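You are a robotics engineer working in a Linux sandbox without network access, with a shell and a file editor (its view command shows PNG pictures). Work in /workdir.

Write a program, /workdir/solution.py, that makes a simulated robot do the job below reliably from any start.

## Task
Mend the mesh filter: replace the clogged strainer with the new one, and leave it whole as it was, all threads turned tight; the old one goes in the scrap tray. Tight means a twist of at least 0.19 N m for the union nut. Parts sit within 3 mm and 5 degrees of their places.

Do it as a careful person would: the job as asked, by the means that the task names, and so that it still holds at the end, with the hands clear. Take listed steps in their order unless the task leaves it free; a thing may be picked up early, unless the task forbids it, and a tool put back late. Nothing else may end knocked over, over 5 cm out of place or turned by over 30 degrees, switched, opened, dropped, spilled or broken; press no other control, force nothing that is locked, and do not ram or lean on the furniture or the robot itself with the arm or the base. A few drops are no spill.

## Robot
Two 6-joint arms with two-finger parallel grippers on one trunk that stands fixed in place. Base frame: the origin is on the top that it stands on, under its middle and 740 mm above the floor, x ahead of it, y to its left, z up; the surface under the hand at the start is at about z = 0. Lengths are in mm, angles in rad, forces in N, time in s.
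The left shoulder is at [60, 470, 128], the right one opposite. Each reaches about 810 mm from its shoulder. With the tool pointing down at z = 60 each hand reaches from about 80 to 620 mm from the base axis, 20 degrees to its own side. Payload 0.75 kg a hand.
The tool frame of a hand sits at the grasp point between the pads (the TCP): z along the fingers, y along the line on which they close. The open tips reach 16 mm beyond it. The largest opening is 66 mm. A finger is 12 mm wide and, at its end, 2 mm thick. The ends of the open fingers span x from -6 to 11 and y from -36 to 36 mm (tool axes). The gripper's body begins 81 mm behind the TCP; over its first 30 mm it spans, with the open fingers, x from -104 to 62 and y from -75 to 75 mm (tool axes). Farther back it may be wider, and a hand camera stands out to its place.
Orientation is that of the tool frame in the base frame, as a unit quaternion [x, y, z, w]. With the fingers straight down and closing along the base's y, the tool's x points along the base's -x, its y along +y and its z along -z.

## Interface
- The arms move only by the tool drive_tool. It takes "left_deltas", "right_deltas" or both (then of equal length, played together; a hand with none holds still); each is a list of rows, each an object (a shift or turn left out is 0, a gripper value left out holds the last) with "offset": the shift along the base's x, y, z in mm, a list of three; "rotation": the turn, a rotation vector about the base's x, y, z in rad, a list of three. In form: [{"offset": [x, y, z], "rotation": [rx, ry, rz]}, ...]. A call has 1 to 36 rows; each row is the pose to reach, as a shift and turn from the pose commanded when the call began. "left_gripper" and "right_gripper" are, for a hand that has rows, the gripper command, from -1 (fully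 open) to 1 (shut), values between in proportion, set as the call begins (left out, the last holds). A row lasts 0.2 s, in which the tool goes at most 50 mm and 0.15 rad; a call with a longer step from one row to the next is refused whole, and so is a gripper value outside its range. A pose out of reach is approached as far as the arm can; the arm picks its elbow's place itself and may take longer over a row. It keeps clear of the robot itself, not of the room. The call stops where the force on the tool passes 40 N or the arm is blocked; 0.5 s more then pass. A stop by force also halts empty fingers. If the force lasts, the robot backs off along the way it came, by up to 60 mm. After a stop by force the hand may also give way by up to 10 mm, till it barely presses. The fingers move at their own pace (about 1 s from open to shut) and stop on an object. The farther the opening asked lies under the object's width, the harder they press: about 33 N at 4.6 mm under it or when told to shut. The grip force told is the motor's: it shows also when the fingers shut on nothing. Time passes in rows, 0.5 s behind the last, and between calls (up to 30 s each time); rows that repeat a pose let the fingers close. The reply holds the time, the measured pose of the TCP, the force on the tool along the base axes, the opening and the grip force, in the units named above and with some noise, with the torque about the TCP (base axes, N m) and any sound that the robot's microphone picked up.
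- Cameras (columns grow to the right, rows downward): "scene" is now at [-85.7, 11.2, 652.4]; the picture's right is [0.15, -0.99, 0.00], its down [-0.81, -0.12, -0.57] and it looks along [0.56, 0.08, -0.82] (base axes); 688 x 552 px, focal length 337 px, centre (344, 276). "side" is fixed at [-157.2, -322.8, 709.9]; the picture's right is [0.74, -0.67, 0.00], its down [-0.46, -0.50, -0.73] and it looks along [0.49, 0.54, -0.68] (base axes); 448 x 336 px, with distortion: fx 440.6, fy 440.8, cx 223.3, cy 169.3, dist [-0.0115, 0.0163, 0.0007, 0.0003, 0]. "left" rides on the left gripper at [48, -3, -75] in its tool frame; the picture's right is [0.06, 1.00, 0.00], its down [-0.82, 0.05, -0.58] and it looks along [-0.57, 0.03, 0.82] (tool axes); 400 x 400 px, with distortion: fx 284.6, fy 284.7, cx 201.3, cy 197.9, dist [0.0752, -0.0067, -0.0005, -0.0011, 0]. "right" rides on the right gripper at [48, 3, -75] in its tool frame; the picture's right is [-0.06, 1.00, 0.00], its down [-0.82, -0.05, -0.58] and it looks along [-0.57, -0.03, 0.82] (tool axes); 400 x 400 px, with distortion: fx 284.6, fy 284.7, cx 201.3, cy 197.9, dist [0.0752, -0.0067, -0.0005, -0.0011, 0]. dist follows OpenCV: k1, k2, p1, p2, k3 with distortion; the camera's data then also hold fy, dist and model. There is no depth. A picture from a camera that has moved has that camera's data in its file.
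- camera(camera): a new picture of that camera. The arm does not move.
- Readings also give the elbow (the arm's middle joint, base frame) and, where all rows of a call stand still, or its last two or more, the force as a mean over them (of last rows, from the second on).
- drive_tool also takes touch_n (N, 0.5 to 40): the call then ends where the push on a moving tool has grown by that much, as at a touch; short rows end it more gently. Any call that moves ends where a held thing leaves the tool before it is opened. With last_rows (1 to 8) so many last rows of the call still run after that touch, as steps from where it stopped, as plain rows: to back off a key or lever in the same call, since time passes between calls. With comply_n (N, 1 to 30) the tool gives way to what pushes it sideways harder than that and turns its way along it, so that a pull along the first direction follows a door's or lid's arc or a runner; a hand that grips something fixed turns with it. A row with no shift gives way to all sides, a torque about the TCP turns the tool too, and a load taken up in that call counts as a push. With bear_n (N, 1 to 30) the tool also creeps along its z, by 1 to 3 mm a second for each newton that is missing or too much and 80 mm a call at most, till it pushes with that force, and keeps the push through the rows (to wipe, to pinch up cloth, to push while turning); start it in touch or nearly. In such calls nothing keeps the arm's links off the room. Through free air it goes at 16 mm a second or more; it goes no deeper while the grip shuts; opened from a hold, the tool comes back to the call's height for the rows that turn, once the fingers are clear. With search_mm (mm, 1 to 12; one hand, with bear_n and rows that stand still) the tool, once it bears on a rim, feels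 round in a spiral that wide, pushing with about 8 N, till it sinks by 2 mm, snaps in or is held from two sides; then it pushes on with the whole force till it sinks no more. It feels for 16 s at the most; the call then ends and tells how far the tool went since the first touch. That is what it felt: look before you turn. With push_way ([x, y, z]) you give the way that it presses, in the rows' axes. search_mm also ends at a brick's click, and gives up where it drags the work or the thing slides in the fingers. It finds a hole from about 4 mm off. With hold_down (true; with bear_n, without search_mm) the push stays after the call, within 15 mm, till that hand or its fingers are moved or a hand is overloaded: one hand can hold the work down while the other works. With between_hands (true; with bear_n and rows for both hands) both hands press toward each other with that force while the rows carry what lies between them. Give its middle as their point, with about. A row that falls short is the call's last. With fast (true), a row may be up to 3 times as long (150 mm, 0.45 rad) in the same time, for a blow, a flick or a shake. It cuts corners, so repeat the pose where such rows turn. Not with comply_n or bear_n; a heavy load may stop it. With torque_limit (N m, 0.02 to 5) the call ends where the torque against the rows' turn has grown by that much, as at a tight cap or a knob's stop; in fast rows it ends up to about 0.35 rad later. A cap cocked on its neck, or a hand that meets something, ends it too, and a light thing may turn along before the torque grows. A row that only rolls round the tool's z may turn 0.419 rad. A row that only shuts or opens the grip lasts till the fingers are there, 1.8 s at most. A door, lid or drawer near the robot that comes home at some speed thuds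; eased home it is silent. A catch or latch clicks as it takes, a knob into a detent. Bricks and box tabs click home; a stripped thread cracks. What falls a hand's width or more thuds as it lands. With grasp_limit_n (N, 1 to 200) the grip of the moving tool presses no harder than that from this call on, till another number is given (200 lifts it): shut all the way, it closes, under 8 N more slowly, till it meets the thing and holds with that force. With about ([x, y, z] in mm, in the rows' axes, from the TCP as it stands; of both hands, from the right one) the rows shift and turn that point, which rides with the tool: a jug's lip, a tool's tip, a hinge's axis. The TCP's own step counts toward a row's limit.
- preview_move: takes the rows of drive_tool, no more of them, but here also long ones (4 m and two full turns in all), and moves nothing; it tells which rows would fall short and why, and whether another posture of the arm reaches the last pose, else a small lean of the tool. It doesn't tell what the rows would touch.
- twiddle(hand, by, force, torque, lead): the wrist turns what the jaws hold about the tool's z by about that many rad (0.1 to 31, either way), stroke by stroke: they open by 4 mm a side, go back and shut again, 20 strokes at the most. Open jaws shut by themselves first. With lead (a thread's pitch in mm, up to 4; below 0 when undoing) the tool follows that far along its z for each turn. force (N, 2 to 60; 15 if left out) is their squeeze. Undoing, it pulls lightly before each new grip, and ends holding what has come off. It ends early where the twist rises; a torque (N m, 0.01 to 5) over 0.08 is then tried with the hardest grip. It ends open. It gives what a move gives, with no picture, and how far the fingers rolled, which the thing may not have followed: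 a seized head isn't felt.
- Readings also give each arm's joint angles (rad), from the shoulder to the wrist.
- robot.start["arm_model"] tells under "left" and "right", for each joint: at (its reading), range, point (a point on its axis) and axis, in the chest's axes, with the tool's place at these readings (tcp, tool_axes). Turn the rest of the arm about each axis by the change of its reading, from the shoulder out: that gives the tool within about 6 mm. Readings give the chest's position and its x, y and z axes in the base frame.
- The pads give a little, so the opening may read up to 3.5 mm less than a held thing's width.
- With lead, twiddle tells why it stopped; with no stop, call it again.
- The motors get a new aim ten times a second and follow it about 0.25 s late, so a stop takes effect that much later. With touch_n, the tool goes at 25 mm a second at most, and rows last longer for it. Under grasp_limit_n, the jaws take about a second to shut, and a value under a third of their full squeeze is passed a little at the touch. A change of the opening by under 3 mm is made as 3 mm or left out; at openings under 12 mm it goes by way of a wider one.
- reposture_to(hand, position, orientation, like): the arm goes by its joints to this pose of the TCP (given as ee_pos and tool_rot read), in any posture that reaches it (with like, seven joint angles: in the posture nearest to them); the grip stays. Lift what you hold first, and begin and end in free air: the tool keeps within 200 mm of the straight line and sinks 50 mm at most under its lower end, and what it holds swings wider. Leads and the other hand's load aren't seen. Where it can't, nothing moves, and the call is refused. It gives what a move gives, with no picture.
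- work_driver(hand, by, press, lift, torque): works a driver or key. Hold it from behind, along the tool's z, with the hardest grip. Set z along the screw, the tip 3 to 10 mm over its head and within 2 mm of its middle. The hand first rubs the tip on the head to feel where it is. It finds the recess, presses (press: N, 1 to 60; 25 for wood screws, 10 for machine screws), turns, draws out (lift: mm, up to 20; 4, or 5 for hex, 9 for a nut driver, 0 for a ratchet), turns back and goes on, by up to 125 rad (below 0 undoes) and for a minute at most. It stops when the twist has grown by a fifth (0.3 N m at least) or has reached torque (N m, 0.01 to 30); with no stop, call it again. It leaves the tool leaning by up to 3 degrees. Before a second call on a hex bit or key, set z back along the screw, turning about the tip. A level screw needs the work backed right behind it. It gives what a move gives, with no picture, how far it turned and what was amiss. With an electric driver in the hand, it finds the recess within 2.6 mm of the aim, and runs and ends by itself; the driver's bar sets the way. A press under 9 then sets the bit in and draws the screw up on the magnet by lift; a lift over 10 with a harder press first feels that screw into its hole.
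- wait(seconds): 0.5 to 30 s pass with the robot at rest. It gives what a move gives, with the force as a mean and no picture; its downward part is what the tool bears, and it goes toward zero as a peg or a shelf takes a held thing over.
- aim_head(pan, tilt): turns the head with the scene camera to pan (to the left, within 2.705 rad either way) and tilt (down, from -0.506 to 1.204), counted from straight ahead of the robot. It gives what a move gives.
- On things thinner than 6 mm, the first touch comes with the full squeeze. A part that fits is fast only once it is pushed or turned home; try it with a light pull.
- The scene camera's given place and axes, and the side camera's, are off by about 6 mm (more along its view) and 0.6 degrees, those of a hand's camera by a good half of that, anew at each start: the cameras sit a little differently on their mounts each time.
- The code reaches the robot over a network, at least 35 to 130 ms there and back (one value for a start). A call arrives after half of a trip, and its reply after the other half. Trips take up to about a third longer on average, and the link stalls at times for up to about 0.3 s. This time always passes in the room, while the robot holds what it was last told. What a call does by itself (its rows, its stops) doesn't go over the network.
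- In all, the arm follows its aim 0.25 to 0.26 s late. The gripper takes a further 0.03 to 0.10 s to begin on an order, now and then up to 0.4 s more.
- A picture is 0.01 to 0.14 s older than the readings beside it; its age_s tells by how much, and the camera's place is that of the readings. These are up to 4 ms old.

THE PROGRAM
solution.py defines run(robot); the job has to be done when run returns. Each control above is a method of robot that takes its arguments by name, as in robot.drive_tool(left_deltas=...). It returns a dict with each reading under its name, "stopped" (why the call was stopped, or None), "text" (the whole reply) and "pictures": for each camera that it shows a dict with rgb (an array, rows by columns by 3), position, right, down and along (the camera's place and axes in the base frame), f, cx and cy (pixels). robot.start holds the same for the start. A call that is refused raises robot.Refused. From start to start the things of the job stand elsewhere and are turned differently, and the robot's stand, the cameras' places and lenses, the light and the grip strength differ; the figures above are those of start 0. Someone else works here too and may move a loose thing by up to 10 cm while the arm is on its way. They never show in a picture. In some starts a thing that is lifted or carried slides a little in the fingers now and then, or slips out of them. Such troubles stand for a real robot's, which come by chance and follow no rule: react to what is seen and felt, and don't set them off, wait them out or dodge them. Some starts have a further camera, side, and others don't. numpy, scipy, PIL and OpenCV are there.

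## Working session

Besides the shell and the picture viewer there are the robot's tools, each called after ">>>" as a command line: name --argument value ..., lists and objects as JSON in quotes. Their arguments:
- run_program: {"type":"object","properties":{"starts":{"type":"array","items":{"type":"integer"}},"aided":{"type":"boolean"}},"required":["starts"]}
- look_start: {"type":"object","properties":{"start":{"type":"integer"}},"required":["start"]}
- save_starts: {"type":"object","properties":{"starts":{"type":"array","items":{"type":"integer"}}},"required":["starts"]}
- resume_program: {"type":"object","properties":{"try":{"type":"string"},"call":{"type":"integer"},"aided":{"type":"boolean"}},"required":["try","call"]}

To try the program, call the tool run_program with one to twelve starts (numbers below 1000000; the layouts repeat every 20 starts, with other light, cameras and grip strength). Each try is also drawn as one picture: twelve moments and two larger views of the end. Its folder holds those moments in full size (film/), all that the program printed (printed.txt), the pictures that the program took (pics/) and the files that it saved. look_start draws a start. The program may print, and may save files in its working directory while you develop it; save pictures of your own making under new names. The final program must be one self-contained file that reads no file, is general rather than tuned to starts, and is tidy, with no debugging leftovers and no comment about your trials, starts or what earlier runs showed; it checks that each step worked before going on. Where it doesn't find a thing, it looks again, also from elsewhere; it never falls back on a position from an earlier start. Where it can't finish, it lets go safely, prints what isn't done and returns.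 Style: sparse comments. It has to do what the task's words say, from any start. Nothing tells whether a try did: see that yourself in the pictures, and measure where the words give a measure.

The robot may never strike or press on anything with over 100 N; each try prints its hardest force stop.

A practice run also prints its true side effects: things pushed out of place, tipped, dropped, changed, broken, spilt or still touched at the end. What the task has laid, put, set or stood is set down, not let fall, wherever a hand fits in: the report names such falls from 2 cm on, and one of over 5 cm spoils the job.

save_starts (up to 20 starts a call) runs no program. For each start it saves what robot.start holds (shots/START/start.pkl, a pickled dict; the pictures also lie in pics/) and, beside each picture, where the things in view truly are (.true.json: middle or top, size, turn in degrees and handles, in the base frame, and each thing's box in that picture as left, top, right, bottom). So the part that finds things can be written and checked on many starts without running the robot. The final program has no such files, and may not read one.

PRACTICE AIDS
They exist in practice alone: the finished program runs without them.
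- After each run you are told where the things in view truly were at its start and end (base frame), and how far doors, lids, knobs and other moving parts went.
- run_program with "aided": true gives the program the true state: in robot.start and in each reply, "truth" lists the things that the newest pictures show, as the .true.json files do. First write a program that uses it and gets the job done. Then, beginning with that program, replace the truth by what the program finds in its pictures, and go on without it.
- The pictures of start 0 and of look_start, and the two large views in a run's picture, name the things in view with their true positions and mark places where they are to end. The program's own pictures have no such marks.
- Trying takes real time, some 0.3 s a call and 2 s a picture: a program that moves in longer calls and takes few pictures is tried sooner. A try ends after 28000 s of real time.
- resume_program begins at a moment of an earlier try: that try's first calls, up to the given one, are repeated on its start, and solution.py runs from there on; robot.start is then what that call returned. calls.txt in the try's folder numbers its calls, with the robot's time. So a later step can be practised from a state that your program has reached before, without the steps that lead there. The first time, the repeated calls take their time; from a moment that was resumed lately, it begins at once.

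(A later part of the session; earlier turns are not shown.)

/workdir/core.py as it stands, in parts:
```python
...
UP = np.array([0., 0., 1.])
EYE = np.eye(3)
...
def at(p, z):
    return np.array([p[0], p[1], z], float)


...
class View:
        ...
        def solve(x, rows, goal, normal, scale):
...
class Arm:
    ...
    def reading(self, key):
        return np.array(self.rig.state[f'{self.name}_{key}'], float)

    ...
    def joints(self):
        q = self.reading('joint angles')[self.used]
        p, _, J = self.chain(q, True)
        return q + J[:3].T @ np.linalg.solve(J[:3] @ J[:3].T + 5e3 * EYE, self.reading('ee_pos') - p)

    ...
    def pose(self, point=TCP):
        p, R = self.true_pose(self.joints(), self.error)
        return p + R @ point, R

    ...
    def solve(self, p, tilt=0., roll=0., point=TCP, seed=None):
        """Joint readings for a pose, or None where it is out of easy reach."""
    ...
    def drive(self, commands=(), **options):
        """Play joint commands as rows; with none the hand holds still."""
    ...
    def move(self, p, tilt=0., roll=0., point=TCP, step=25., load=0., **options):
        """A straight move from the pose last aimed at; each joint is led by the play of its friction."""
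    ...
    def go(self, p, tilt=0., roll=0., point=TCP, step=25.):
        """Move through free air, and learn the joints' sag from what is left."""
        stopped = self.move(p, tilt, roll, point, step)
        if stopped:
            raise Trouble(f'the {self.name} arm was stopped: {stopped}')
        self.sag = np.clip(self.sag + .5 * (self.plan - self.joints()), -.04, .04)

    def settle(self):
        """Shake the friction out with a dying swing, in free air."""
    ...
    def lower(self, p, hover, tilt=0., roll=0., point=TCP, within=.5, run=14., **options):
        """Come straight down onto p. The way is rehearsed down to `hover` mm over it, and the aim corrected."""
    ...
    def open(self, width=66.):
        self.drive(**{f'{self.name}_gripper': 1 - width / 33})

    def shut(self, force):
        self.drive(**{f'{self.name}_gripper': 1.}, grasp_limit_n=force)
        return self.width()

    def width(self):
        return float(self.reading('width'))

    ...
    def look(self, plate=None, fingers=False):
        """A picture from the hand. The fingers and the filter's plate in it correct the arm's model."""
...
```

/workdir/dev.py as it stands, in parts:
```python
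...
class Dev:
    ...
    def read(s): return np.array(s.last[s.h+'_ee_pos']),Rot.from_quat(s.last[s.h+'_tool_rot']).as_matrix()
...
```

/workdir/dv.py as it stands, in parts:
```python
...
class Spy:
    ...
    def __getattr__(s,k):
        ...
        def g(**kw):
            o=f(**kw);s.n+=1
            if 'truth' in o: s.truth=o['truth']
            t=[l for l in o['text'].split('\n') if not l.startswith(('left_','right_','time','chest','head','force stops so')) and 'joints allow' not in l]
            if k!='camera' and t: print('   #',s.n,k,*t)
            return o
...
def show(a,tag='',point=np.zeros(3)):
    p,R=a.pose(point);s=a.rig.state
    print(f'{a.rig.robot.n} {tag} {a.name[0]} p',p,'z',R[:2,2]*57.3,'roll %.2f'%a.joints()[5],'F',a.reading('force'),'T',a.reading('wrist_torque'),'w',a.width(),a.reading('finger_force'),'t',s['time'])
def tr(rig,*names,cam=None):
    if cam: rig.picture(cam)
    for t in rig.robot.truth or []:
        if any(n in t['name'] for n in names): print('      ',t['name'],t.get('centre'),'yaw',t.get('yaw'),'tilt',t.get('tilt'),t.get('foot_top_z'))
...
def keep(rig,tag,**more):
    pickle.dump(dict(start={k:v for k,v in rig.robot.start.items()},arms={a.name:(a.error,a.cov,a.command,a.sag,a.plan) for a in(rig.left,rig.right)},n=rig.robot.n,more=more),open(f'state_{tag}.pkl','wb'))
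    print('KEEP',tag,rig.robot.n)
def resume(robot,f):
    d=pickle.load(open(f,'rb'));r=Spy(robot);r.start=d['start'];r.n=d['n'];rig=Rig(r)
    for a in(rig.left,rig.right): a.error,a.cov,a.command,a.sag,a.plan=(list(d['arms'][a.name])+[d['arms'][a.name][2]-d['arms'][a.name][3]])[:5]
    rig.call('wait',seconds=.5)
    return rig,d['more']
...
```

>>> resume_program --try "015_start10" --call 231 --aided true

```text
start 10: the program crashed; ended at 461 s after 71 calls; force stops 1, the hardest at 40 N; side effects: sieve bowl is still touched; picture: runs/017_start10/film.png
truly, at the start (base frame, mm): new strainer middle [405.0, -282.0, 31.0], turned 105.0 degrees; swirl plug middle [330.0, -50.0, 117.0], turned -90.0 degrees; filter bowl middle [330.0, -50.0, 103.0], turned -90.0 degrees; light guard sleeve middle [330.0, -50.0, 99.0], turned -90.0 degrees; union nut middle [330.0, -50.0, 57.0], turned -90.0 degrees; sieve scrap top [367.0, 175.0, 4.0], turned -93.0 degrees; scrap tray middle [367.0, 175.0, 15.0], turned -93.0 degrees; filter leaflet middle [584.0, -58.0, 133.0], turned -100.0 degrees
truly, at the end (base frame, mm): new strainer middle [330.0, -50.0, 81.0], turned 133.0 degrees; swirl plug middle [329.0, -50.0, 117.0], turned -90.0 degrees; filter bowl middle [326.0, -56.0, 187.0], turned -88.0 degrees; light guard sleeve middle [326.0, -55.0, 183.0], turned 48.0 degrees; union nut middle [325.0, -57.0, 141.0], turned 43.0 degrees; clogged strainer middle [369.0, 176.0, 17.0], turned -134.0 degrees; sieve scrap top [367.0, 175.0, 4.0], turned -93.0 degrees; filter leaflet middle [584.0, -58.0, 133.0], turned -100.0 degrees; scrap tray middle [367.0, 175.0, 15.0], turned -93.0 degrees
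new strainer [330.0, -50.0, 81.0] yaw 133.0 tilt 0 [50.0, 112.0]
       swirl plug [329.0, -50.0, 117.0] yaw -90.0 tilt 0 [104.0, 129.0]
KEEP seated 284
   # 285 drive_tool stops so far: 1, the hardest at 40 N
   # 286 drive_tool stops so far: 1, the hardest at 40 N
   # 287 drive_tool stops so far: 1, the hardest at 40 N
   # 288 drive_tool stops so far: 1, the hardest at 40 N
   # 290 drive_tool stops so far: 1, the hardest at 40 N
   # 291 drive_tool stops so far: 1, the hardest at 40 N
      rehearse [ 0.06  0.13 -0.67]
   # 292 drive_tool stops so far: 1, the hardest at 40 N
292  r p [ 231.47 -228.64   94.87] z [-0.01 -0.02] roll -0.07 F [0.6 0.7 4. ] T [-0.28  0.1  -0.02] w 23.7 0.0 t 442.8
   # 293 drive_tool stops so far: 1, the hardest at 40 N
293 shut r p [ 231.46 -228.31   93.98] z [-0.04  0.08] roll -0.07 F [0.1 1.1 7.8] T [-0.32  0.02  0.02] w 12.8 32.8 t 443.8
   # 295 drive_tool stops so far: 1, the hardest at 40 N
       filter bowl [230.0, -231.0, 83.0] yaw -91.0 tilt 0 [30.0, 136.0]
       light guard sleeve [230.0, -230.0, 79.0] yaw 45.0 tilt 0 [46.0, 112.0]
       union nut [230.0, -230.0, 37.0] yaw 40.0 tilt 0 [28.0, 46.0]
   # 297 drive_tool stops so far: 1, the hardest at 40 N
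   # 298 drive_tool stops so far: 1, the hardest at 40 N
   # 299 drive_tool stops so far: 1, the hardest at 40 N
   # 300 drive_tool stops so far: 1, the hardest at 40 N
   # 301 drive_tool stops so far: 1, the hardest at 40 N
       filter bowl [326.0, -56.0, 187.0] yaw -88.0 tilt 3 [133.0, 242.0]
       light guard sleeve [326.0, -55.0, 183.0] yaw 48.0 tilt 3 [149.0, 217.0]
       union nut [325.0, -57.0, 141.0] yaw 43.0 tilt 3 [131.0, 152.0]
302  r p [327.83 -53.47 228.12] z [-1.3  -2.21] roll -0.07 F [0.7 1.3 0.7] T [-0.06 -0.04 -0.02] w 12.8 32.8 t 461.1
KEEP overplug 302
Traceback (most recent call last):
  File "solution.py", line 35, in run
    aim=a.lower(at(F,145),88,point=TIP)
  File "/workdir/core.py", line 400, in lower
    self.move(aim + (hover + run) * UP + 3 * side, tilt, roll, point, 12)
    ~~~~~~~~~^^^^^^^^^^^^^^^^^^^^^^^^^^^^^^^^^^^^^^^^^^^^^^^^^^^^^^^^^^^^
  File "/workdir/core.py", line 363, in move
    raise Trouble(f'the {self.name} arm cannot reach {np.round(p)}')
core.Trouble: the right arm cannot reach [327. -48. 247.]
```

```bash
cd /workdir && cat runs/017_start10/printed.txt
```

```text
      rehearse [-2.22 -0.49 -1.41]
      rehearse [ 0.05 -0.29 -0.42]
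237  r p [ 405.6  -281.53   75.62] z [0.69 0.21] roll -0.07 F [1.7 1.3 5.7] T [-0.21  0.23  0.  ] w 12.5 32.9 t 384.6
238 press 4 r p [ 405.15 -281.62   73.92] z [0.49 0.21] roll -0.07 F [-0.6 -0.5  6.3] T [-0.09 -0.07  0.  ] w 12.5 32.8 t 385.7
       new strainer [405.0, -282.0, 31.0] yaw 105.0 tilt 0 [0.0, 62.0]
       swirl plug [405.0, -282.0, 71.0] yaw -119.0 tilt 0 [58.0, 83.0]
240 press 8 r p [ 404.67 -281.65   71.89] z [0.21 0.07] roll -0.07 F [ 2.3  1.2 10.8] T [-0.02  0.26 -0.01] w 12.5 33.1 t 386.8
       new strainer [405.0, -282.0, 31.0] yaw 105.0 tilt 0 [0.0, 62.0]
       swirl plug [405.0, -282.0, 69.0] yaw -119.0 tilt 0 [56.0, 81.0]
242 press 12 r p [ 404.91 -282.04   69.8 ] z [0.3  0.11] roll -0.07 F [ 1.8  1.  18.4] T [-0.07  0.17  0.  ] w 12.5 33.5 t 387.9
       new strainer [405.0, -282.0, 31.0] yaw 105.0 tilt 0 [0.0, 62.0]
       swirl plug [405.0, -282.0, 67.0] yaw -119.0 tilt 0 [54.0, 79.0]
244 press 18 r p [ 404.83 -282.01   69.61] z [0.32 0.32] roll -0.07 F [-0.1 -1.  26.3] T [-0.01  0.14 -0.04] w 12.5 33.3 t 389.0
       new strainer [405.0, -282.0, 31.0] yaw 105.0 tilt 0 [0.0, 62.0]
       swirl plug [405.0, -282.0, 67.0] yaw -119.0 tilt 0 [54.0, 79.0]
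246 press 24 r p [ 404.95 -281.91   69.01] z [0.45 0.39] roll -0.07 F [ 2.3  0.5 29.9] T [-0.16  0.25  0.04] w 12.5 33.2 t 390.1
       new strainer [405.0, -282.0, 31.0] yaw 105.0 tilt 0 [0.0, 62.0]
       swirl plug [405.0, -282.0, 67.0] yaw -119.0 tilt 0 [54.0, 79.0]
248 press 30 r p [ 404.63 -282.09   65.52] z [-0.01  0.38] roll -0.07 F [ 1.5  0.5 31.6] T [-0.18  0.19  0.04] w 12.5 32.9 t 391.2
       new strainer [405.0, -282.0, 31.0] yaw 105.0 tilt 0 [0.0, 62.0]
       swirl plug [405.0, -282.0, 67.0] yaw -119.0 tilt 0 [54.0, 79.0]
250  r p [ 403.36 -282.92   73.81] z [0.08 0.13] roll -0.07 F [ 0.8  0.  -6.8] T [ 0.19 -0.18  0.  ] w 12.5 32.5 t 392.7
251  r p [ 403.51 -282.75   99.08] z [0.06 0.13] roll -0.07 F [ 0.4  0.5 -6. ] T [ 0.16 -0.22  0.01] w 12.5 32.9 t 395.1
       new strainer [404.0, -283.0, 65.0] yaw 105.0 tilt 0 [34.0, 96.0]
       swirl plug [404.0, -283.0, 100.0] yaw -118.0 tilt 0 [88.0, 113.0]
       new strainer [330.0, -51.0, 134.0] yaw 134.0 tilt 0 [103.0, 165.0]
       swirl plug [329.0, -51.0, 169.0] yaw -90.0 tilt 0 [157.0, 182.0]
257  r p [329.85 -50.87 168.3 ] z [-0.03 -0.11] roll -0.07 F [-6.8 -8.4 -6.1] T [ 0.15 -0.23 -0.03] w 12.5 32.7 t 407.2
KEEP overseat 257
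      rehearse [-1.69 -0.79  0.78]
      rehearse [-0.24 -0.83  3.17]
      rehearse [ 1.66 -0.98  1.27]
      rehearse [-1.34  1.45 -1.72]
       new strainer [331.0, -51.0, 104.0] yaw 134.0 tilt 0 [73.0, 135.0]
       swirl plug [331.0, -52.0, 140.0] yaw -90.0 tilt 0 [127.0, 152.0]
267 12 r p [329.78 -49.66 133.52] z [0.2  0.21] roll -0.07 F [2.  3.2 3.6] T [-0.18  0.16  0.03] w 12.5 32.9 t 419.5
       new strainer [330.0, -49.0, 99.0] yaw 134.0 tilt 0 [68.0, 130.0]
       swirl plug [329.0, -50.0, 135.0] yaw -90.0 tilt 0 [122.0, 147.0]
269 8 r p [329.99 -48.95 131.22] z [0.28 0.35] roll -0.07 F [3.1 4.9 3.4] T [-0.16  0.2   0.03] w 12.5 32.8 t 420.6
       new strainer [330.0, -49.0, 97.0] yaw 134.0 tilt 0 [66.0, 128.0]
       swirl plug [329.0, -49.0, 132.0] yaw -90.0 tilt 0 [120.0, 145.0]
271 4 r p [330.09 -49.04 127.02] z [0.32 0.4 ] roll -0.07 F [2.6 4.5 3.9] T [-0.19  0.17  0.  ] w 12.5 33.0 t 421.7
       new strainer [330.0, -49.0, 92.0] yaw 134.0 tilt 0 [61.0, 124.0]
       swirl plug [329.0, -49.0, 128.0] yaw -90.0 tilt 0 [115.0, 141.0]
273 1 r p [329.87 -49.73 122.63] z [0.27 0.32] roll -0.07 F [3.  4.8 3.5] T [-0.19  0.14 -0.03] w 12.5 32.7 t 422.8
       new strainer [330.0, -50.0, 88.0] yaw 134.0 tilt 0 [57.0, 119.0]
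       swirl plug [329.0, -50.0, 124.0] yaw -90.0 tilt 0 [111.0, 136.0]
275 press 8 r p [329.44 -50.62 115.64] z [-0.13  0.03] roll -0.07 F [3.3 5.7 8.6] T [-0.22  0.08  0.01] w 12.5 32.8 t 424.1
       new strainer [330.0, -51.0, 81.0] yaw 134.0 tilt 0 [50.0, 112.0]
       swirl plug [329.0, -51.0, 117.0] yaw -90.0 tilt 0 [104.0, 129.0]
277 press 18 r p [329.56 -50.7  115.56] z [-0.13  0.45] roll -0.07 F [ 3.8  3.6 27.8] T [-0.3   0.18  0.01] w 12.5 33.1 t 425.4
       new strainer [330.0, -51.0, 81.0] yaw 134.0 tilt 0 [50.0, 112.0]
       swirl plug [329.0, -51.0, 117.0] yaw -90.0 tilt 0 [104.0, 129.0]
   # 279 drive_tool stops so far: 1, the hardest at 40 N stopped in row 3 (right hand): the force on the tool passed its limit at 40 N (the readings are from after the stop); the commanded pose is now the measured one
279 press 30 r p [329.76 -50.61 115.38] z [-0.15  0.71] roll -0.07 F [-4.1 -6.3 -4.5] T [ 0.3  -0.12  0.  ] w 12.5 33.1 t 426.9
       new strainer [330.0, -51.0, 81.0] yaw 133.0 tilt 0 [50.0, 112.0]
       swirl plug [329.0, -51.0, 117.0] yaw -90.0 tilt 0 [104.0, 129.0]
   # 281 drive_tool stops so far: 1, the hardest at 40 N
281 press 2 r p [329.51 -50.55 115.35] z [0.08 0.53] roll -0.07 F [ 3.5  4.2 10.4] T [-0.21  0.22 -0.03] w 12.5 33.2 t 428.2
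   # 282 drive_tool stops so far: 1, the hardest at 40 N
   # 283 drive_tool stops so far: 1, the hardest at 40 N
       new strainer [330.0, -50.0, 81.0] yaw 133.0 tilt 0 [50.0, 112.0]
       swirl plug [329.0, -50.0, 117.0] yaw -90.0 tilt 0 [104.0, 129.0]
KEEP seated 284
   # 285 drive_tool stops so far: 1, the hardest at 40 N
   # 286 drive_tool stops so far: 1, the hardest at 40 N
   # 287 drive_tool stops so far: 1, the hardest at 40 N
   # 288 drive_tool stops so far: 1, the hardest at 40 N
   # 290 drive_tool stops so far: 1, the hardest at 40 N
   # 291 drive_tool stops so far: 1, the hardest at 40 N
      rehearse [ 0.06  0.13 -0.67]
   # 292 drive_tool stops so far: 1, the hardest at 40 N
292  r p [ 231.47 -228.64   94.87] z [-0.01 -0.02] roll -0.07 F [0.6 0.7 4. ] T [-0.28  0.1  -0.02] w 23.7 0.0 t 442.8
   # 293 drive_tool stops so far: 1, the hardest at 40 N
293 shut r p [ 231.46 -228.31   93.98] z [-0.04  0.08] roll -0.07 F [0.1 1.1 7.8] T [-0.32  0.02  0.02] w 12.8 32.8 t 443.8
   # 295 drive_tool stops so far: 1, the hardest at 40 N
       filter bowl [230.0, -231.0, 83.0] yaw -91.0 tilt 0 [30.0, 136.0]
       light guard sleeve [230.0, -230.0, 79.0] yaw 45.0 tilt 0 [46.0, 112.0]
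       union nut [230.0, -230.0, 37.0] yaw 40.0 tilt 0 [28.0, 46.0]
   # 297 drive_tool stops so far: 1, the hardest at 40 N
   # 298 drive_tool stops so far: 1, the hardest at 40 N
   # 299 drive_tool stops so far: 1, the hardest at 40 N
   # 300 drive_tool stops so far: 1, the hardest at 40 N
   # 301 drive_tool stops so far: 1, the hardest at 40 N
       filter bowl [326.0, -56.0, 187.0] yaw -88.0 tilt 3 [133.0, 242.0]
       light guard sleeve [326.0, -55.0, 183.0] yaw 48.0 tilt 3 [149.0, 217.0]
       union nut [325.0, -57.0, 141.0] yaw 43.0 tilt 3 [131.0, 152.0]
302  r p [327.83 -53.47 228.12] z [-1.3  -2.21] roll -0.07 F [0.7 1.3 0.7] T [-0.06 -0.04 -0.02] w 12.8 32.8 t 461.1
KEEP overplug 302
Traceback (most recent call last):
  File "solution.py", line 35, in run
    aim=a.lower(at(F,145),88,point=TIP)
  File "/workdir/core.py", line 400, in lower
    self.move(aim + (hover + run) * UP + 3 * side, tilt, roll, point, 12)
    ~~~~~~~~~^^^^^^^^^^^^^^^^^^^^^^^^^^^^^^^^^^^^^^^^^^^^^^^^^^^^^^^^^^^^
  File "/workdir/core.py", line 363, in move
    raise Trouble(f'the {self.name} arm cannot reach {np.round(p)}')
core.Trouble: the right arm cannot reach [327. -48. 247.]
```

```bash
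cd /workdir && sed -i "s/'force stops so')) and 'joints allow' not in l/'force stops so','stops so far'))/" dv.py && cat > solution.py <<'E'
import sys; sys.path.insert(0,'/workdir')
from dv import *
TIP=np.array([3.8,0,15.5])
def press(a,aim,forces,point,tilt=0,roll=0):
    for f in forces:
        z=a.pose(point)[0][2]
        a.plan=a.solve(at(aim,z+1),tilt,roll,point,a.plan)
        a.move(at(aim,z-1.5),tilt,roll,point,step=2,load=f);show(a,f'press {f}',point)
def run(robot):
    rig,m=resume(robot,'/workdir/runs/017_start10/state_seated.pkl');F=m['F'];a=R=rig.right;L=rig.left;plate=(F,EYE)
    print(a.limits,a.error)
    P=np.array([231,-229,0.]);t=.3
    a.go(at(P,160),t,point=TIP);a.look();a.go(at(P,130),t,point=TIP);a.open(24);a.settle();a.look()
    aim=a.lower(at(P,96),3,t,point=TIP);a.move(aim,t,point=TIP,step=3);show(a,'',TIP)
    a.shut(60);show(a,'shut',TIP);a.look()
    a.move(aim+30*UP,t,point=TIP,step=4);a.look();tr(rig,'bowl','nut','sleeve')
    a.go(at(P,240),t,point=TIP,step=12);a.go(at(F,240),t,point=TIP,step=12);a.settle();a.look(plate);tr(rig,'bowl','nut','sleeve');show(a,'',TIP);print(a.joints())
    keep(rig,'overplug',F=F,P=m['P'])
    aim=a.lower(at(F,146),88,t,point=TIP)
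    for dz in (75,60,40,20,12,8,5,2,-1):
        a.move(aim+dz*UP,t,point=TIP,step=3);show(a,dz,TIP);a.look();tr(rig,'bowl','nut')
    press(a,aim,[4,8],TIP,t);a.look();tr(rig,'bowl','nut')
    a.open(24);a.go(at(F,180),t,point=TIP,step=8);a.look(plate);tr(rig,'bowl','nut','sleeve','plug','new')
    keep(rig,'back',F=F,P=m['P'])
    a.open(66);a.go(at(F,175),0,-1);a.settle()
    aim=a.lower(at(F,80),12,0,-1)
    a.move(aim,0,-1,step=3);show(a)
    for k in range(13):
        press(a,aim,[4],a.TCP,0,-1)
        z=a.pose()[0][2]
        w=a.shut(20);show(a,'shut')
        st=a.move(at(aim,z-.6),0,1,load=4,torque_limit=.3);show(a,'turned');tr(rig,'nut',cam='right')
        a.open(66);z=a.pose()[0][2];a.move(at(aim,z+1),0,-1)
        if st: break
    keep(rig,'tight',F=F)
E
```

```text
(no output)
```

>>> resume_program --try "017_start10" --call 284 --aided true

```text
start 10: the program ran to its end; ended at 649 s after 130 calls; force stops 1, the hardest at 40 N; side effects: sieve bowl is still touched; picture: runs/018_start10/film.png
truly, at the start (base frame, mm): new strainer middle [405.0, -282.0, 31.0], turned 105.0 degrees; swirl plug middle [330.0, -50.0, 117.0], turned -90.0 degrees; filter bowl middle [330.0, -50.0, 103.0], turned -90.0 degrees; light guard sleeve middle [330.0, -50.0, 99.0], turned -90.0 degrees; union nut middle [330.0, -50.0, 57.0], turned -90.0 degrees; sieve scrap top [367.0, 175.0, 4.0], turned -93.0 degrees; scrap tray middle [367.0, 175.0, 15.0], turned -93.0 degrees; filter leaflet middle [584.0, -58.0, 133.0], turned -100.0 degrees
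truly, at the end (base frame, mm): new strainer middle [330.0, -50.0, 81.0], turned 133.0 degrees; swirl plug middle [329.0, -50.0, 117.0], turned -91.0 degrees; filter bowl middle [330.0, -51.0, 103.0], turned -30.0 degrees; light guard sleeve middle [330.0, -50.0, 99.0], turned -40.0 degrees; union nut middle [330.0, -50.0, 57.0], turned -62.0 degrees; clogged strainer middle [369.0, 176.0, 17.0], turned -134.0 degrees; sieve scrap top [367.0, 175.0, 4.0], turned -93.0 degrees; scrap tray middle [367.0, 175.0, 15.0], turned -93.0 degrees; filter leaflet middle [584.0, -58.0, 133.0], turned -100.0 degrees
.9 0.0 t 616.2
   # 398 drive_tool right joints allow a turn about the tool's z of: [4.014, -1.92]
398 shut r p [330.2  -49.89  76.98] z [0.23 0.38] roll -1.07 F [ 2.2  1.7 11. ] T [0.09 0.08 0.02] w 56.6 17.3 t 617.4
   # 399 drive_tool right joints allow a turn about the tool's z of: [2.094, -3.84]
399 turned r p [329.78 -49.48  76.95] z [0.21 0.19] roll 0.92 F [-2.4 -3.4 -2.7] T [ 0.06 -0.03  0.14] w 56.6 17.8 t 622.6
       union nut [330.0, -50.0, 58.0] yaw 99.0 tilt 0 [49.0, 67.0]
   # 401 drive_tool right joints allow a turn about the tool's z of: [2.094, -3.84]
   # 402 drive_tool right joints allow a turn about the tool's z of: [4.014, -1.92]
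   # 403 drive_tool right joints allow a turn about the tool's z of: [4.014, -1.92]
403 press 4 r p [330.1  -49.88  77.06] z [0.17 0.29] roll -1.07 F [ 3.4  5.5 11. ] T [ 0.    0.06 -0.02] w 65.9 0.1 t 628.9
   # 404 drive_tool right joints allow a turn about the tool's z of: [4.014, -1.92]
404 shut r p [330.   -49.88  77.06] z [0.16 0.28] roll -1.07 F [1.1 1.  8.9] T [ 0.1  -0.03  0.  ] w 56.6 18.1 t 630.1
   # 405 drive_tool right joints allow a turn about the tool's z of: [2.094, -3.84]
405 turned r p [329.58 -49.38  76.95] z [0.02 0.09] roll 0.92 F [-2.6 -5.2 -2.3] T [ 0.01 -0.2   0.09] w 56.6 17.9 t 635.4
       union nut [330.0, -50.0, 57.0] yaw -15.0 tilt 0 [48.0, 66.0]
   # 407 drive_tool right joints allow a turn about the tool's z of: [2.094, -3.84]
   # 408 drive_tool right joints allow a turn about the tool's z of: [4.014, -1.92]
   # 409 drive_tool right joints allow a turn about the tool's z of: [4.014, -1.92]
409 press 4 r p [331.02 -50.38  76.95] z [0.28 0.27] roll -1.07 F [ 6.1  7.  11. ] T [-0.11  0.03  0.01] w 65.9 0.2 t 641.6
   # 410 drive_tool right joints allow a turn about the tool's z of: [4.014, -1.92]
410 shut r p [330.4  -50.57  76.84] z [0.22 0.14] roll -1.07 F [-2.6 -4.7  8. ] T [ 0.34 -0.12  0.02] w 56.6 17.6 t 642.8
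   # 411 drive_tool right joints allow a turn about the tool's z of: [3.142, -2.793] stopped in row 9 (right hand): the torque grew by the amount asked; the commanded pose is now the measured one
411 turned r p [329.78 -50.27  77.04] z [0.28 0.16] roll -0.19 F [-2.4 -5.  -1.8] T [ 0.28  0.01 -0.15] w 56.3 20.1 t 645.9
       union nut [330.0, -50.0, 57.0] yaw -62.0 tilt 0 [48.0, 66.0]
   # 413 drive_tool right joints allow a turn about the tool's z of: [3.142, -2.793]
   # 414 drive_tool right joints allow a turn about the tool's z of: [4.014, -1.92]
KEEP tight 414
```

```bash
cd /workdir && cat runs/018_start10/printed.txt
```

```text
[[-3.05 -1.82  0.03 -3.05 -1.83 -3.05]
 [ 3.05  1.22  3.11  3.05  2.2   3.05]] [-0.01  0.01 -0.01  0.02 -0.02  0.07  0.   -0.    0.   -1.65 -3.57 -0.19 -6.1   0.36 -0.52  0.    0.  ]
   # 286 drive_tool right joints allow a turn about the tool's z of: [2.967, -2.967]
   # 288 drive_tool right joints allow a turn about the tool's z of: [3.142, -2.967]
   # 289 drive_tool right joints allow a turn about the tool's z of: [3.142, -2.967]
   # 290 drive_tool right joints allow a turn about the tool's z of: [3.142, -2.967]
   # 291 drive_tool right joints allow a turn about the tool's z of: [3.142, -2.967]
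   # 293 drive_tool right joints allow a turn about the tool's z of: [3.142, -2.967]
   # 294 drive_tool right joints allow a turn about the tool's z of: [3.142, -2.967]
      rehearse [-1.26 -0.81  1.15]
   # 295 drive_tool right joints allow a turn about the tool's z of: [3.142, -2.967]
   # 296 drive_tool right joints allow a turn about the tool's z of: [3.142, -2.967]
      rehearse [0.3  0.14 0.25]
   # 297 drive_tool right joints allow a turn about the tool's z of: [3.142, -2.967]
297  r p [ 230.85 -228.83   95.94] z [ 9.92 13.47] roll -0.07 F [-0.1  1.   4.4] T [-0.2   0.16  0.  ] w 23.7 0.1 t 449.2
   # 298 drive_tool right joints allow a turn about the tool's z of: [3.142, -2.967]
298 shut r p [ 231.13 -228.63   95.45] z [ 9.82 13.51] roll -0.08 F [-0.1  0.2  5.7] T [-0.34  0.05  0.  ] w 12.8 33.2 t 450.1
   # 300 drive_tool right joints allow a turn about the tool's z of: [3.142, -2.967]
       filter bowl [230.0, -231.0, 84.0] yaw -91.0 tilt 0 [31.0, 137.0]
       light guard sleeve [230.0, -230.0, 80.0] yaw 45.0 tilt 0 [47.0, 113.0]
       union nut [230.0, -230.0, 38.0] yaw 40.0 tilt 0 [29.0, 47.0]
   # 302 drive_tool right joints allow a turn about the tool's z of: [3.142, -2.967]
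   # 303 drive_tool right joints allow a turn about the tool's z of: [3.142, -2.967]
   # 304 drive_tool right joints allow a turn about the tool's z of: [3.142, -2.967]
   # 305 drive_tool right joints allow a turn about the tool's z of: [2.967, -2.967]
       filter bowl [329.0, -49.0, 198.0] yaw -88.0 tilt 0 [145.0, 251.0]
       light guard sleeve [329.0, -48.0, 194.0] yaw 48.0 tilt 0 [161.0, 227.0]
       union nut [329.0, -48.0, 152.0] yaw 43.0 tilt 0 [143.0, 161.0]
306  r p [329.41 -49.49 239.76] z [ 9.24 14.26] roll -0.07 F [ 0.7  0.4 -2.5] T [-0.04  0.11  0.02] w 12.8 32.7 t 464.7
[ 1.    0.3   1.1  -0.02  1.46 -0.07]
KEEP overplug 306
   # 307 drive_tool right joints allow a turn about the tool's z of: [2.967, -2.967]
   # 308 drive_tool right joints allow a turn about the tool's z of: [2.967, -2.967]
      rehearse [-1.31 -1.26 -2.77]
   # 309 drive_tool right joints allow a turn about the tool's z of: [2.967, -2.967]
   # 310 drive_tool right joints allow a turn about the tool's z of: [2.967, -2.967]
      rehearse [-0.9  -0.16  0.32]
   # 311 drive_tool right joints allow a turn about the tool's z of: [2.967, -2.967]
   # 312 drive_tool right joints allow a turn about the tool's z of: [2.967, -2.967]
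      rehearse [ 1.23  1.02 -0.98]
   # 313 drive_tool right joints allow a turn about the tool's z of: [2.967, -2.967]
   # 314 drive_tool right joints allow a turn about the tool's z of: [2.967, -2.967]
      rehearse [ 1.02 -0.22  0.18]
   # 315 drive_tool right joints allow a turn about the tool's z of: [2.967, -2.967]
315 75 r p [330.24 -48.66 219.92] z [ 9.63 14.67] roll -0.07 F [ 7.3 11.5  4.1] T [-0.23  0.15 -0.02] w 12.8 33.1 t 478.2
       filter bowl [330.0, -48.0, 178.0] yaw -88.0 tilt 1 [125.0, 231.0]
       union nut [330.0, -47.0, 132.0] yaw 43.0 tilt 1 [122.0, 141.0]
   # 317 drive_tool right joints allow a turn about the tool's z of: [2.967, -2.967]
317 60 r p [330.8  -49.01 204.89] z [ 9.73 14.44] roll -0.07 F [6.9 9.4 2.4] T [0.04 0.06 0.03] w 12.8 33.1 t 479.9
       filter bowl [331.0, -49.0, 163.0] yaw -88.0 tilt 1 [110.0, 217.0]
       union nut [331.0, -47.0, 117.0] yaw 43.0 tilt 1 [108.0, 126.0]
   # 319 drive_tool right joints allow a turn about the tool's z of: [2.967, -2.967]
319 40 r p [330.72 -48.72 186.32] z [ 9.67 14.52] roll -0.07 F [3.7 6.  2.7] T [-0.22  0.06 -0.04] w 12.8 33.0 t 482.0
       filter bowl [330.0, -48.0, 145.0] yaw -88.0 tilt 1 [91.0, 198.0]
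       union nut [331.0, -47.0, 98.0] yaw 43.0 tilt 1 [89.0, 108.0]
   # 321 drive_tool right joints allow a turn about the tool's z of: [2.967, -2.967]
321 20 r p [330.54 -48.68 165.94] z [ 9.82 14.78] roll -0.07 F [-0.7 -2.3  0.5] T [ 0.05 -0.12 -0.01] w 12.8 33.2 t 484.1
       filter bowl [329.0, -49.0, 123.0] yaw -88.0 tilt 1 [69.0, 176.0]
       union nut [330.0, -48.0, 76.0] yaw 43.0 tilt 1 [67.0, 86.0]
   # 323 drive_tool right joints allow a turn about the tool's z of: [2.967, -2.967]
323 12 r p [330.69 -48.83 159.2 ] z [ 9.59 14.55] roll -0.07 F [0.9 2.1 3.3] T [-0.21  0.07 -0.04] w 12.8 32.3 t 485.4
       filter bowl [330.0, -48.0, 117.0] yaw -88.0 tilt 1 [64.0, 171.0]
       union nut [331.0, -47.0, 71.0] yaw 43.0 tilt 1 [62.0, 81.0]
   # 325 drive_tool right joints allow a turn about the tool's z of: [2.967, -2.967]
325 8 r p [330.42 -48.82 155.41] z [ 9.61 14.61] roll -0.07 F [0.5 0.4 2.2] T [-0.23  0.11  0.04] w 12.8 33.1 t 486.5
       filter bowl [330.0, -48.0, 113.0] yaw -88.0 tilt 1 [60.0, 167.0]
       union nut [331.0, -47.0, 67.0] yaw 43.0 tilt 1 [58.0, 77.0]
   # 327 drive_tool right joints allow a turn about the tool's z of: [2.967, -2.967]
327 5 r p [330.75 -48.22 153.32] z [ 9.67 14.7 ] roll -0.07 F [0.  0.7 4.2] T [-0.25  0.12  0.  ] w 12.8 32.9 t 487.6
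       filter bowl [331.0, -48.0, 112.0] yaw -88.0 tilt 1 [58.0, 165.0]
       union nut [331.0, -47.0, 67.0] yaw 43.0 tilt 1 [57.0, 76.0]
   # 329 drive_tool right joints allow a turn about the tool's z of: [2.967, -2.967]
329 2 r p [331.62 -47.16 152.76] z [ 9.86 14.98] roll -0.07 F [1.4 1.9 8.8] T [-0.31  0.09  0.  ] w 12.8 32.4 t 488.7
       filter bowl [331.0, -47.0, 111.0] yaw -88.0 tilt 0 [58.0, 164.0]
       union nut [331.0, -46.0, 66.0] yaw 43.0 tilt 3 [55.0, 77.0]
   # 331 drive_tool right joints allow a turn about the tool's z of: [2.967, -2.967]
331 -1 r p [332.51 -45.78 153.2 ] z [10.12 15.38] roll -0.07 F [ 1.8  3.9 12.2] T [-0.31  0.14 -0.04] w 12.8 32.8 t 489.8
       filter bowl [332.0, -46.0, 111.0] yaw -88.0 tilt 1 [58.0, 165.0]
       union nut [331.0, -46.0, 66.0] yaw 43.0 tilt 3 [55.0, 78.0]
   # 333 drive_tool right joints allow a turn about the tool's z of: [2.967, -2.967]
333 press 4 r p [330.58 -49.18 152.29] z [ 9.61 14.43] roll -0.06 F [-1.  -2.5  3.7] T [ 0.26 -0.11  0.  ] w 12.8 32.3 t 491.0
   # 334 drive_tool right joints allow a turn about the tool's z of: [2.967, -2.967]
334 press 8 r p [330.54 -50.08 152.08] z [ 9.46 14.33] roll -0.06 F [ 0.4 -1.7 11.7] T [0.25 0.03 0.01] w 12.8 32.9 t 492.0
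       filter bowl [330.0, -48.0, 111.0] yaw -89.0 tilt 2 [57.0, 164.0]
       union nut [331.0, -47.0, 67.0] yaw 43.0 tilt 1 [57.0, 76.0]
   # 336 drive_tool right joints allow a turn about the tool's z of: [2.967, -2.967]
   # 337 drive_tool right joints allow a turn about the tool's z of: [2.967, -2.967]
       new strainer [330.0, -50.0, 81.0] yaw 133.0 tilt 0 [50.0, 112.0]
       swirl plug [330.0, -50.0, 117.0] yaw -91.0 tilt 0 [104.0, 129.0]
       filter bowl [330.0, -50.0, 110.0] yaw -89.0 tilt 4 [55.0, 165.0]
       light guard sleeve [330.0, -50.0, 110.0] yaw 46.0 tilt 2 [76.0, 144.0]
       union nut [330.0, -47.0, 67.0] yaw 43.0 tilt 0 [58.0, 76.0]
KEEP back 338
   # 339 drive_tool right joints allow a turn about the tool's z of: [2.967, -2.967]
   # 340 drive_tool right joints allow a turn about the tool's z of: [4.014, -1.92]
   # 341 drive_tool right joints allow a turn about the tool's z of: [4.014, -1.92]
   # 342 drive_tool right joints allow a turn about the tool's z of: [4.014, -1.92]
   # 343 drive_tool right joints allow a turn about the tool's z of: [4.014, -1.92]
      rehearse [-2.41 -1.19 -1.75]
   # 344 drive_tool right joints allow a turn about the tool's z of: [4.014, -1.92]
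   # 345 drive_tool right joints allow a turn about the tool's z of: [4.014, -1.92]
      rehearse [ 0.52 -1.84 -0.68]
   # 346 drive_tool right joints allow a turn about the tool's z of: [4.014, -1.92]
   # 347 drive_tool right joints allow a turn about the tool's z of: [4.014, -1.92]
      rehearse [-0.21  0.45  0.01]
   # 348 drive_tool right joints allow a turn about the tool's z of: [4.014, -1.92]
348  r p [332.63 -50.1   84.32] z [0.6  0.89] roll -1.06 F [1.9 0.9 8.1] T [-0.11  0.16  0.02] w 65.9 0.1 t 513.0
   # 349 drive_tool right joints allow a turn about the tool's z of: [4.014, -1.92]
349 press 4 r p [331.81 -52.29  83.87] z [0.3  0.29] roll -1.07 F [-4.2 -6.4  6.4] T [ 0.22 -0.12  0.05] w 65.9 0.0 t 514.1
   # 350 drive_tool right joints allow a turn about the tool's z of: [4.014, -1.92]
350 shut r p [331.81 -52.29  83.87] z [0.3  0.29] roll -1.07 F [-1.9 -4.   8.5] T [ 0.21  0.07 -0.02] w 56.3 18.1 t 515.4
   # 351 drive_tool right joints allow a turn about the tool's z of: [2.094, -3.84]
351 turned r p [325.95 -50.03  82.64] z [-0.35 -0.13] roll 0.93 F [-3.4 -3.4 -0.5] T [-0.03  0.18  0.01] w 56.3 18.0 t 519.5
       union nut [330.0, -50.0, 65.0] yaw -70.0 tilt 4 [53.0, 76.0]
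   # 353 drive_tool right joints allow a turn about the tool's z of: [2.094, -3.84]
   # 354 drive_tool right joints allow a turn about the tool's z of: [4.014, -1.92]
   # 355 drive_tool right joints allow a turn about the tool's z of: [4.014, -1.92]
355 press 4 r p [329.27 -50.85  79.33] z [-0.   -0.03] roll -1.07 F [1.8 2.1 3.8] T [-0.24  0.04  0.02] w 65.9 0.1 t 525.7
   # 356 drive_tool right joints allow a turn about the tool's z of: [4.014, -1.92]
356 shut r p [331.2  -51.18  79.05] z [0.13 0.19] roll -1.07 F [3.9 5.8 7.7] T [-0.25  0.06  0.04] w 57.0 17.4 t 526.9
   # 357 drive_tool right joints allow a turn about the tool's z of: [2.094, -3.84]
357 turned r p [328.49 -49.75  78.64] z [-0.02  0.08] roll 0.92 F [-0.4  0.1  0.3] T [-0.53  0.01  0.08] w 57.0 18.2 t 530.9
       union nut [330.0, -50.0, 62.0] yaw 174.0 tilt 0 [53.0, 72.0]
   # 359 drive_tool right joints allow a turn about the tool's z of: [2.094, -3.84]
   # 360 drive_tool right joints allow a turn about the tool's z of: [4.014, -1.92]
   # 361 drive_tool right joints allow a turn about the tool's z of: [4.014, -1.92]
361 press 4 r p [329.81 -49.97  77.05] z [0.14 0.25] roll -1.07 F [2.5 3.7 9.6] T [-0.13  0.   -0.02] w 65.9 0.1 t 537.1
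   # 362 drive_tool right joints allow a turn about the tool's z of: [4.014, -1.92]
362 shut r p [330.51 -50.17  76.95] z [0.28 0.25] roll -1.07 F [2.2 2.2 8.4] T [-0.19  0.23 -0.02] w 56.6 17.8 t 538.3
   # 363 drive_tool right joints allow a turn about the tool's z of: [2.094, -3.84]
363 turned r p [329.79 -49.68  77.36] z [0.03 0.24] roll 0.91 F [-2.8 -5.4 -3.4] T [ 0.07 -0.14  0.13] w 56.6 17.9 t 543.5
       union nut [330.0, -50.0, 62.0] yaw 60.0 tilt 0 [53.0, 71.0]
   # 365 drive_tool right joints allow a turn about the tool's z of: [2.094, -3.84]
   # 366 drive_tool right joints allow a turn about the tool's z of: [4.014, -1.92]
   # 367 drive_tool right joints allow a turn about the tool's z of: [4.014, -1.92]
367 press 4 r p [330.9  -49.79  77.07] z [0.26 0.39] roll -1.07 F [ 4.4  6.2 11. ] T [-0.02 -0.04  0.02] w 65.9 0.1 t 549.8
   # 368 drive_tool right joints allow a turn about the tool's z of: [4.014, -1.92]
368 shut r p [330.41 -49.78  77.06] z [0.22 0.36] roll -1.07 F [-0.3  0.1  9.4] T [0.05 0.04 0.01] w 56.6 18.6 t 551.2
   # 369 drive_tool right joints allow a turn about the tool's z of: [2.094, -3.84]
369 turned r p [330.   -49.97  76.94] z [0.16 0.14] roll 0.91 F [-2.4 -4.3 -3.4] T [-0.09 -0.06  0.23] w 56.6 18.8 t 557.2
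       union nut [330.0, -50.0, 61.0] yaw -54.0 tilt 0 [52.0, 70.0]
   # 371 drive_tool right joints allow a turn about the tool's z of: [2.094, -3.84]
   # 372 drive_tool right joints allow a turn about the tool's z of: [4.014, -1.92]
   # 373 drive_tool right joints allow a turn about the tool's z of: [4.014, -1.92]
373 press 4 r p [330.4  -49.59  77.04] z [0.27 0.25] roll -1.07 F [ 4.2  5.1 11.9] T [-0.04  0.06  0.02] w 65.9 0.0 t 563.5
   # 374 drive_tool right joints allow a turn about the tool's z of: [4.014, -1.92]
374 shut r p [330.11 -49.68  76.97] z [0.16 0.29] roll -1.07 F [ 2.2  3.2 11.1] T [ 0.02  0.13 -0.05] w 56.6 17.5 t 564.6
   # 375 drive_tool right joints allow a turn about the tool's z of: [2.094, -3.84]
375 turned r p [329.9  -49.58  76.86] z [0.09 0.24] roll 0.91 F [-3.  -5.5 -2.6] T [ 0.15 -0.31  0.22] w 56.6 17.4 t 570.2
       union nut [330.0, -50.0, 61.0] yaw -168.0 tilt 0 [52.0, 70.0]
   # 377 drive_tool right joints allow a turn about the tool's z of: [2.094, -3.84]
   # 378 drive_tool right joints allow a turn about the tool's z of: [4.014, -1.92]
   # 379 drive_tool right joints allow a turn about the tool's z of: [4.014, -1.92]
379 press 4 r p [331.01 -49.88  77.06] z [0.33 0.3 ] roll -1.07 F [ 4.1  6.3 11.9] T [-0.04 -0.05 -0.01] w 65.9 0.1 t 576.5
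   # 380 drive_tool right joints allow a turn about the tool's z of: [4.014, -1.92]
380 shut r p [330.51 -50.07  77.06] z [0.21 0.32] roll -1.07 F [ 2.3  2.4 11.1] T [-0.02  0.17 -0.02] w 56.3 18.9 t 578.0
   # 381 drive_tool right joints allow a turn about the tool's z of: [2.094, -3.84]
381 turned r p [329.68 -49.96  76.64] z [0.16 0.09] roll 0.91 F [-3.1 -4.9 -2.9] T [ 0.17 -0.4   0.15] w 56.3 18.7 t 584.0
       union nut [330.0, -50.0, 60.0] yaw 79.0 tilt 0 [51.0, 69.0]
   # 383 drive_tool right joints allow a turn about the tool's z of: [2.094, -3.84]
   # 384 drive_tool right joints allow a turn about the tool's z of: [4.014, -1.92]
   # 385 drive_tool right joints allow a turn about the tool's z of: [4.014, -1.92]
385 press 4 r p [330.41 -49.77  77.07] z [0.14 0.41] roll -1.07 F [ 4.2  6.2 12. ] T [-0.05 -0.02  0.02] w 65.9 0.1 t 590.3
   # 386 drive_tool right joints allow a turn about the tool's z of: [4.014, -1.92]
386 shut r p [330.11 -49.97  77.08] z [0.14 0.42] roll -1.07 F [ 1.3  3.2 10.3] T [0.03 0.11 0.  ] w 56.3 18.1 t 591.7
   # 387 drive_tool right joints allow a turn about the tool's z of: [2.094, -3.84]
387 turned r p [330.01 -49.67  76.85] z [0.12 0.28] roll 0.92 F [-2.7 -5.8 -3.9] T [ 0.27 -0.37  0.17] w 56.6 18.2 t 596.1
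       union nut [330.0, -50.0, 59.0] yaw -35.0 tilt 0 [50.0, 68.0]
   # 389 drive_tool right joints allow a turn about the tool's z of: [2.094, -3.84]
   # 390 drive_tool right joints allow a turn about the tool's z of: [4.014, -1.92]
   # 391 drive_tool right joints allow a turn about the tool's z of: [4.014, -1.92]
391 press 4 r p [330.92 -50.09  76.98] z [0.31 0.52] roll -1.07 F [ 4.1  6.4 12. ] T [-0.06  0.03  0.01] w 65.9 0.0 t 602.4
   # 392 drive_tool right joints allow a turn about the tool's z of: [4.014, -1.92]
392 shut r p [330.41 -50.27  76.97] z [0.26 0.4 ] roll -1.07 F [ 1.9  2.5 10.4] T [ 0.1   0.06 -0.02] w 56.6 17.8 t 603.6
   # 393 drive_tool right joints allow a turn about the tool's z of: [2.094, -3.84]
393 turned r p [329.78 -49.57  76.95] z [0.06 0.13] roll 0.92 F [-3.5 -7.1 -2.2] T [ 0.22 -0.3   0.22] w 56.6 17.6 t 610.0
       union nut [330.0, -50.0, 59.0] yaw -148.0 tilt 0 [50.0, 68.0]
   # 395 drive_tool right joints allow a turn about the tool's z of: [2.094, -3.84]
   # 396 drive_tool right joints allow a turn about the tool's z of: [4.014, -1.92]
   # 397 drive_tool right joints allow a turn about the tool's z of: [4.014, -1.92]
397 press 4 r p [330.61 -49.69  76.96] z [0.37 0.4 ] roll -1.07 F [ 4.9  5.9 12.9] T [-0.1  -0.02  0.01] w 65.9 0.0 t 616.2
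   # 398 drive_tool right joints allow a turn about the tool's z of: [4.014, -1.92]
398 shut r p [330.2  -49.89  76.98] z [0.23 0.38] roll -1.07 F [ 2.2  1.7 11. ] T [0.09 0.08 0.02] w 56.6 17.3 t 617.4
   # 399 drive_tool right joints allow a turn about the tool's z of: [2.094, -3.84]
399 turned r p [329.78 -49.48  76.95] z [0.21 0.19] roll 0.92 F [-2.4 -3.4 -2.7] T [ 0.06 -0.03  0.14] w 56.6 17.8 t 622.6
       union nut [330.0, -50.0, 58.0] yaw 99.0 tilt 0 [49.0, 67.0]
   # 401 drive_tool right joints allow a turn about the tool's z of: [2.094, -3.84]
   # 402 drive_tool right joints allow a turn about the tool's z of: [4.014, -1.92]
   # 403 drive_tool right joints allow a turn about the tool's z of: [4.014, -1.92]
403 press 4 r p [330.1  -49.88  77.06] z [0.17 0.29] roll -1.07 F [ 3.4  5.5 11. ] T [ 0.    0.06 -0.02] w 65.9 0.1 t 628.9
   # 404 drive_tool right joints allow a turn about the tool's z of: [4.014, -1.92]
404 shut r p [330.   -49.88  77.06] z [0.16 0.28] roll -1.07 F [1.1 1.  8.9] T [ 0.1  -0.03  0.  ] w 56.6 18.1 t 630.1
   # 405 drive_tool right joints allow a turn about the tool's z of: [2.094, -3.84]
405 turned r p [329.58 -49.38  76.95] z [0.02 0.09] roll 0.92 F [-2.6 -5.2 -2.3] T [ 0.01 -0.2   0.09] w 56.6 17.9 t 635.4
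       union nut [330.0, -50.0, 57.0] yaw -15.0 tilt 0 [48.0, 66.0]
   # 407 drive_tool right joints allow a turn about the tool's z of: [2.094, -3.84]
   # 408 drive_tool right joints allow a turn about the tool's z of: [4.014, -1.92]
   # 409 drive_tool right joints allow a turn about the tool's z of: [4.014, -1.92]
409 press 4 r p [331.02 -50.38  76.95] z [0.28 0.27] roll -1.07 F [ 6.1  7.  11. ] T [-0.11  0.03  0.01] w 65.9 0.2 t 641.6
   # 410 drive_tool right joints allow a turn about the tool's z of: [4.014, -1.92]
410 shut r p [330.4  -50.57  76.84] z [0.22 0.14] roll -1.07 F [-2.6 -4.7  8. ] T [ 0.34 -0.12  0.02] w 56.6 17.6 t 642.8
   # 411 drive_tool right joints allow a turn about the tool's z of: [3.142, -2.793] stopped in row 9 (right hand): the torque grew by the amount asked; the commanded pose is now the measured one
411 turned r p [329.78 -50.27  77.04] z [0.28 0.16] roll -0.19 F [-2.4 -5.  -1.8] T [ 0.28  0.01 -0.15] w 56.3 20.1 t 645.9
       union nut [330.0, -50.0, 57.0] yaw -62.0 tilt 0 [48.0, 66.0]
   # 413 drive_tool right joints allow a turn about the tool's z of: [3.142, -2.793]
   # 414 drive_tool right joints allow a turn about the tool's z of: [4.014, -1.92]
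KEEP tight 414
```

```bash
cd /workdir && python3 - <<'E'
s=open('dv.py').read()
s=s.replace("'stops so far'))]","'stops so far')) and 'joints allow' not in l]")
open('dv.py','w').write(s)
E
grep -n "joints allow" dv.py; cat > solution.py <<'E'
import sys; sys.path.insert(0,'/workdir')
from dv import *
def run(robot):
    rig,m=resume(robot,'/workdir/runs/018_start10/state_tight.pkl');F=m['F'];a=R=rig.right;L=rig.left;plate=(F,EYE)
    aim=at(F,77)
    a.move(at(F,76),0,-1,load=3)
    w=a.shut(25);show(a,'shut')
    c0=a.command.copy();q0=a.joints()
    def step(d):
        c=c0.copy();c[5]+=d*a.roll_sign
        a.drive([c,c,c]);q=a.joints()
        print('cmd %.3f moved %.1f deg  lead %.3f Nm'%(d,(q[5]-q0[5])*57.3*a.roll_sign,(c[5]-q[5])*10.4*a.roll_sign),'T',a.reading('wrist_torque'),'z %.2f'%a.pose()[0][2],a.width(),rig.state['stopped'], [l for l in rig.state['text'].split('\n') if 'sound' in l])
    for d in list(np.arange(-.04,-.8,-.06)): step(d)
    tr(rig,'nut',cam='right')
    for d in list(np.arange(-.7,.05,.06))+list(np.arange(.06,.9,.04)):
        step(d)
        if (a.command[5]-a.joints()[5])*10.4*a.roll_sign>.8: break
    tr(rig,'nut','bowl',cam='right')
    for e in np.arange(d-.04,-.1,-.04): step(e)
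    tr(rig,'nut','bowl',cam='right')
E
```

```text
13:            t=[l for l in o['text'].split('\n') if not l.startswith(('left_','right_','time','chest','head','force stops so','stops so far')) and 'joints allow' not in l]
```

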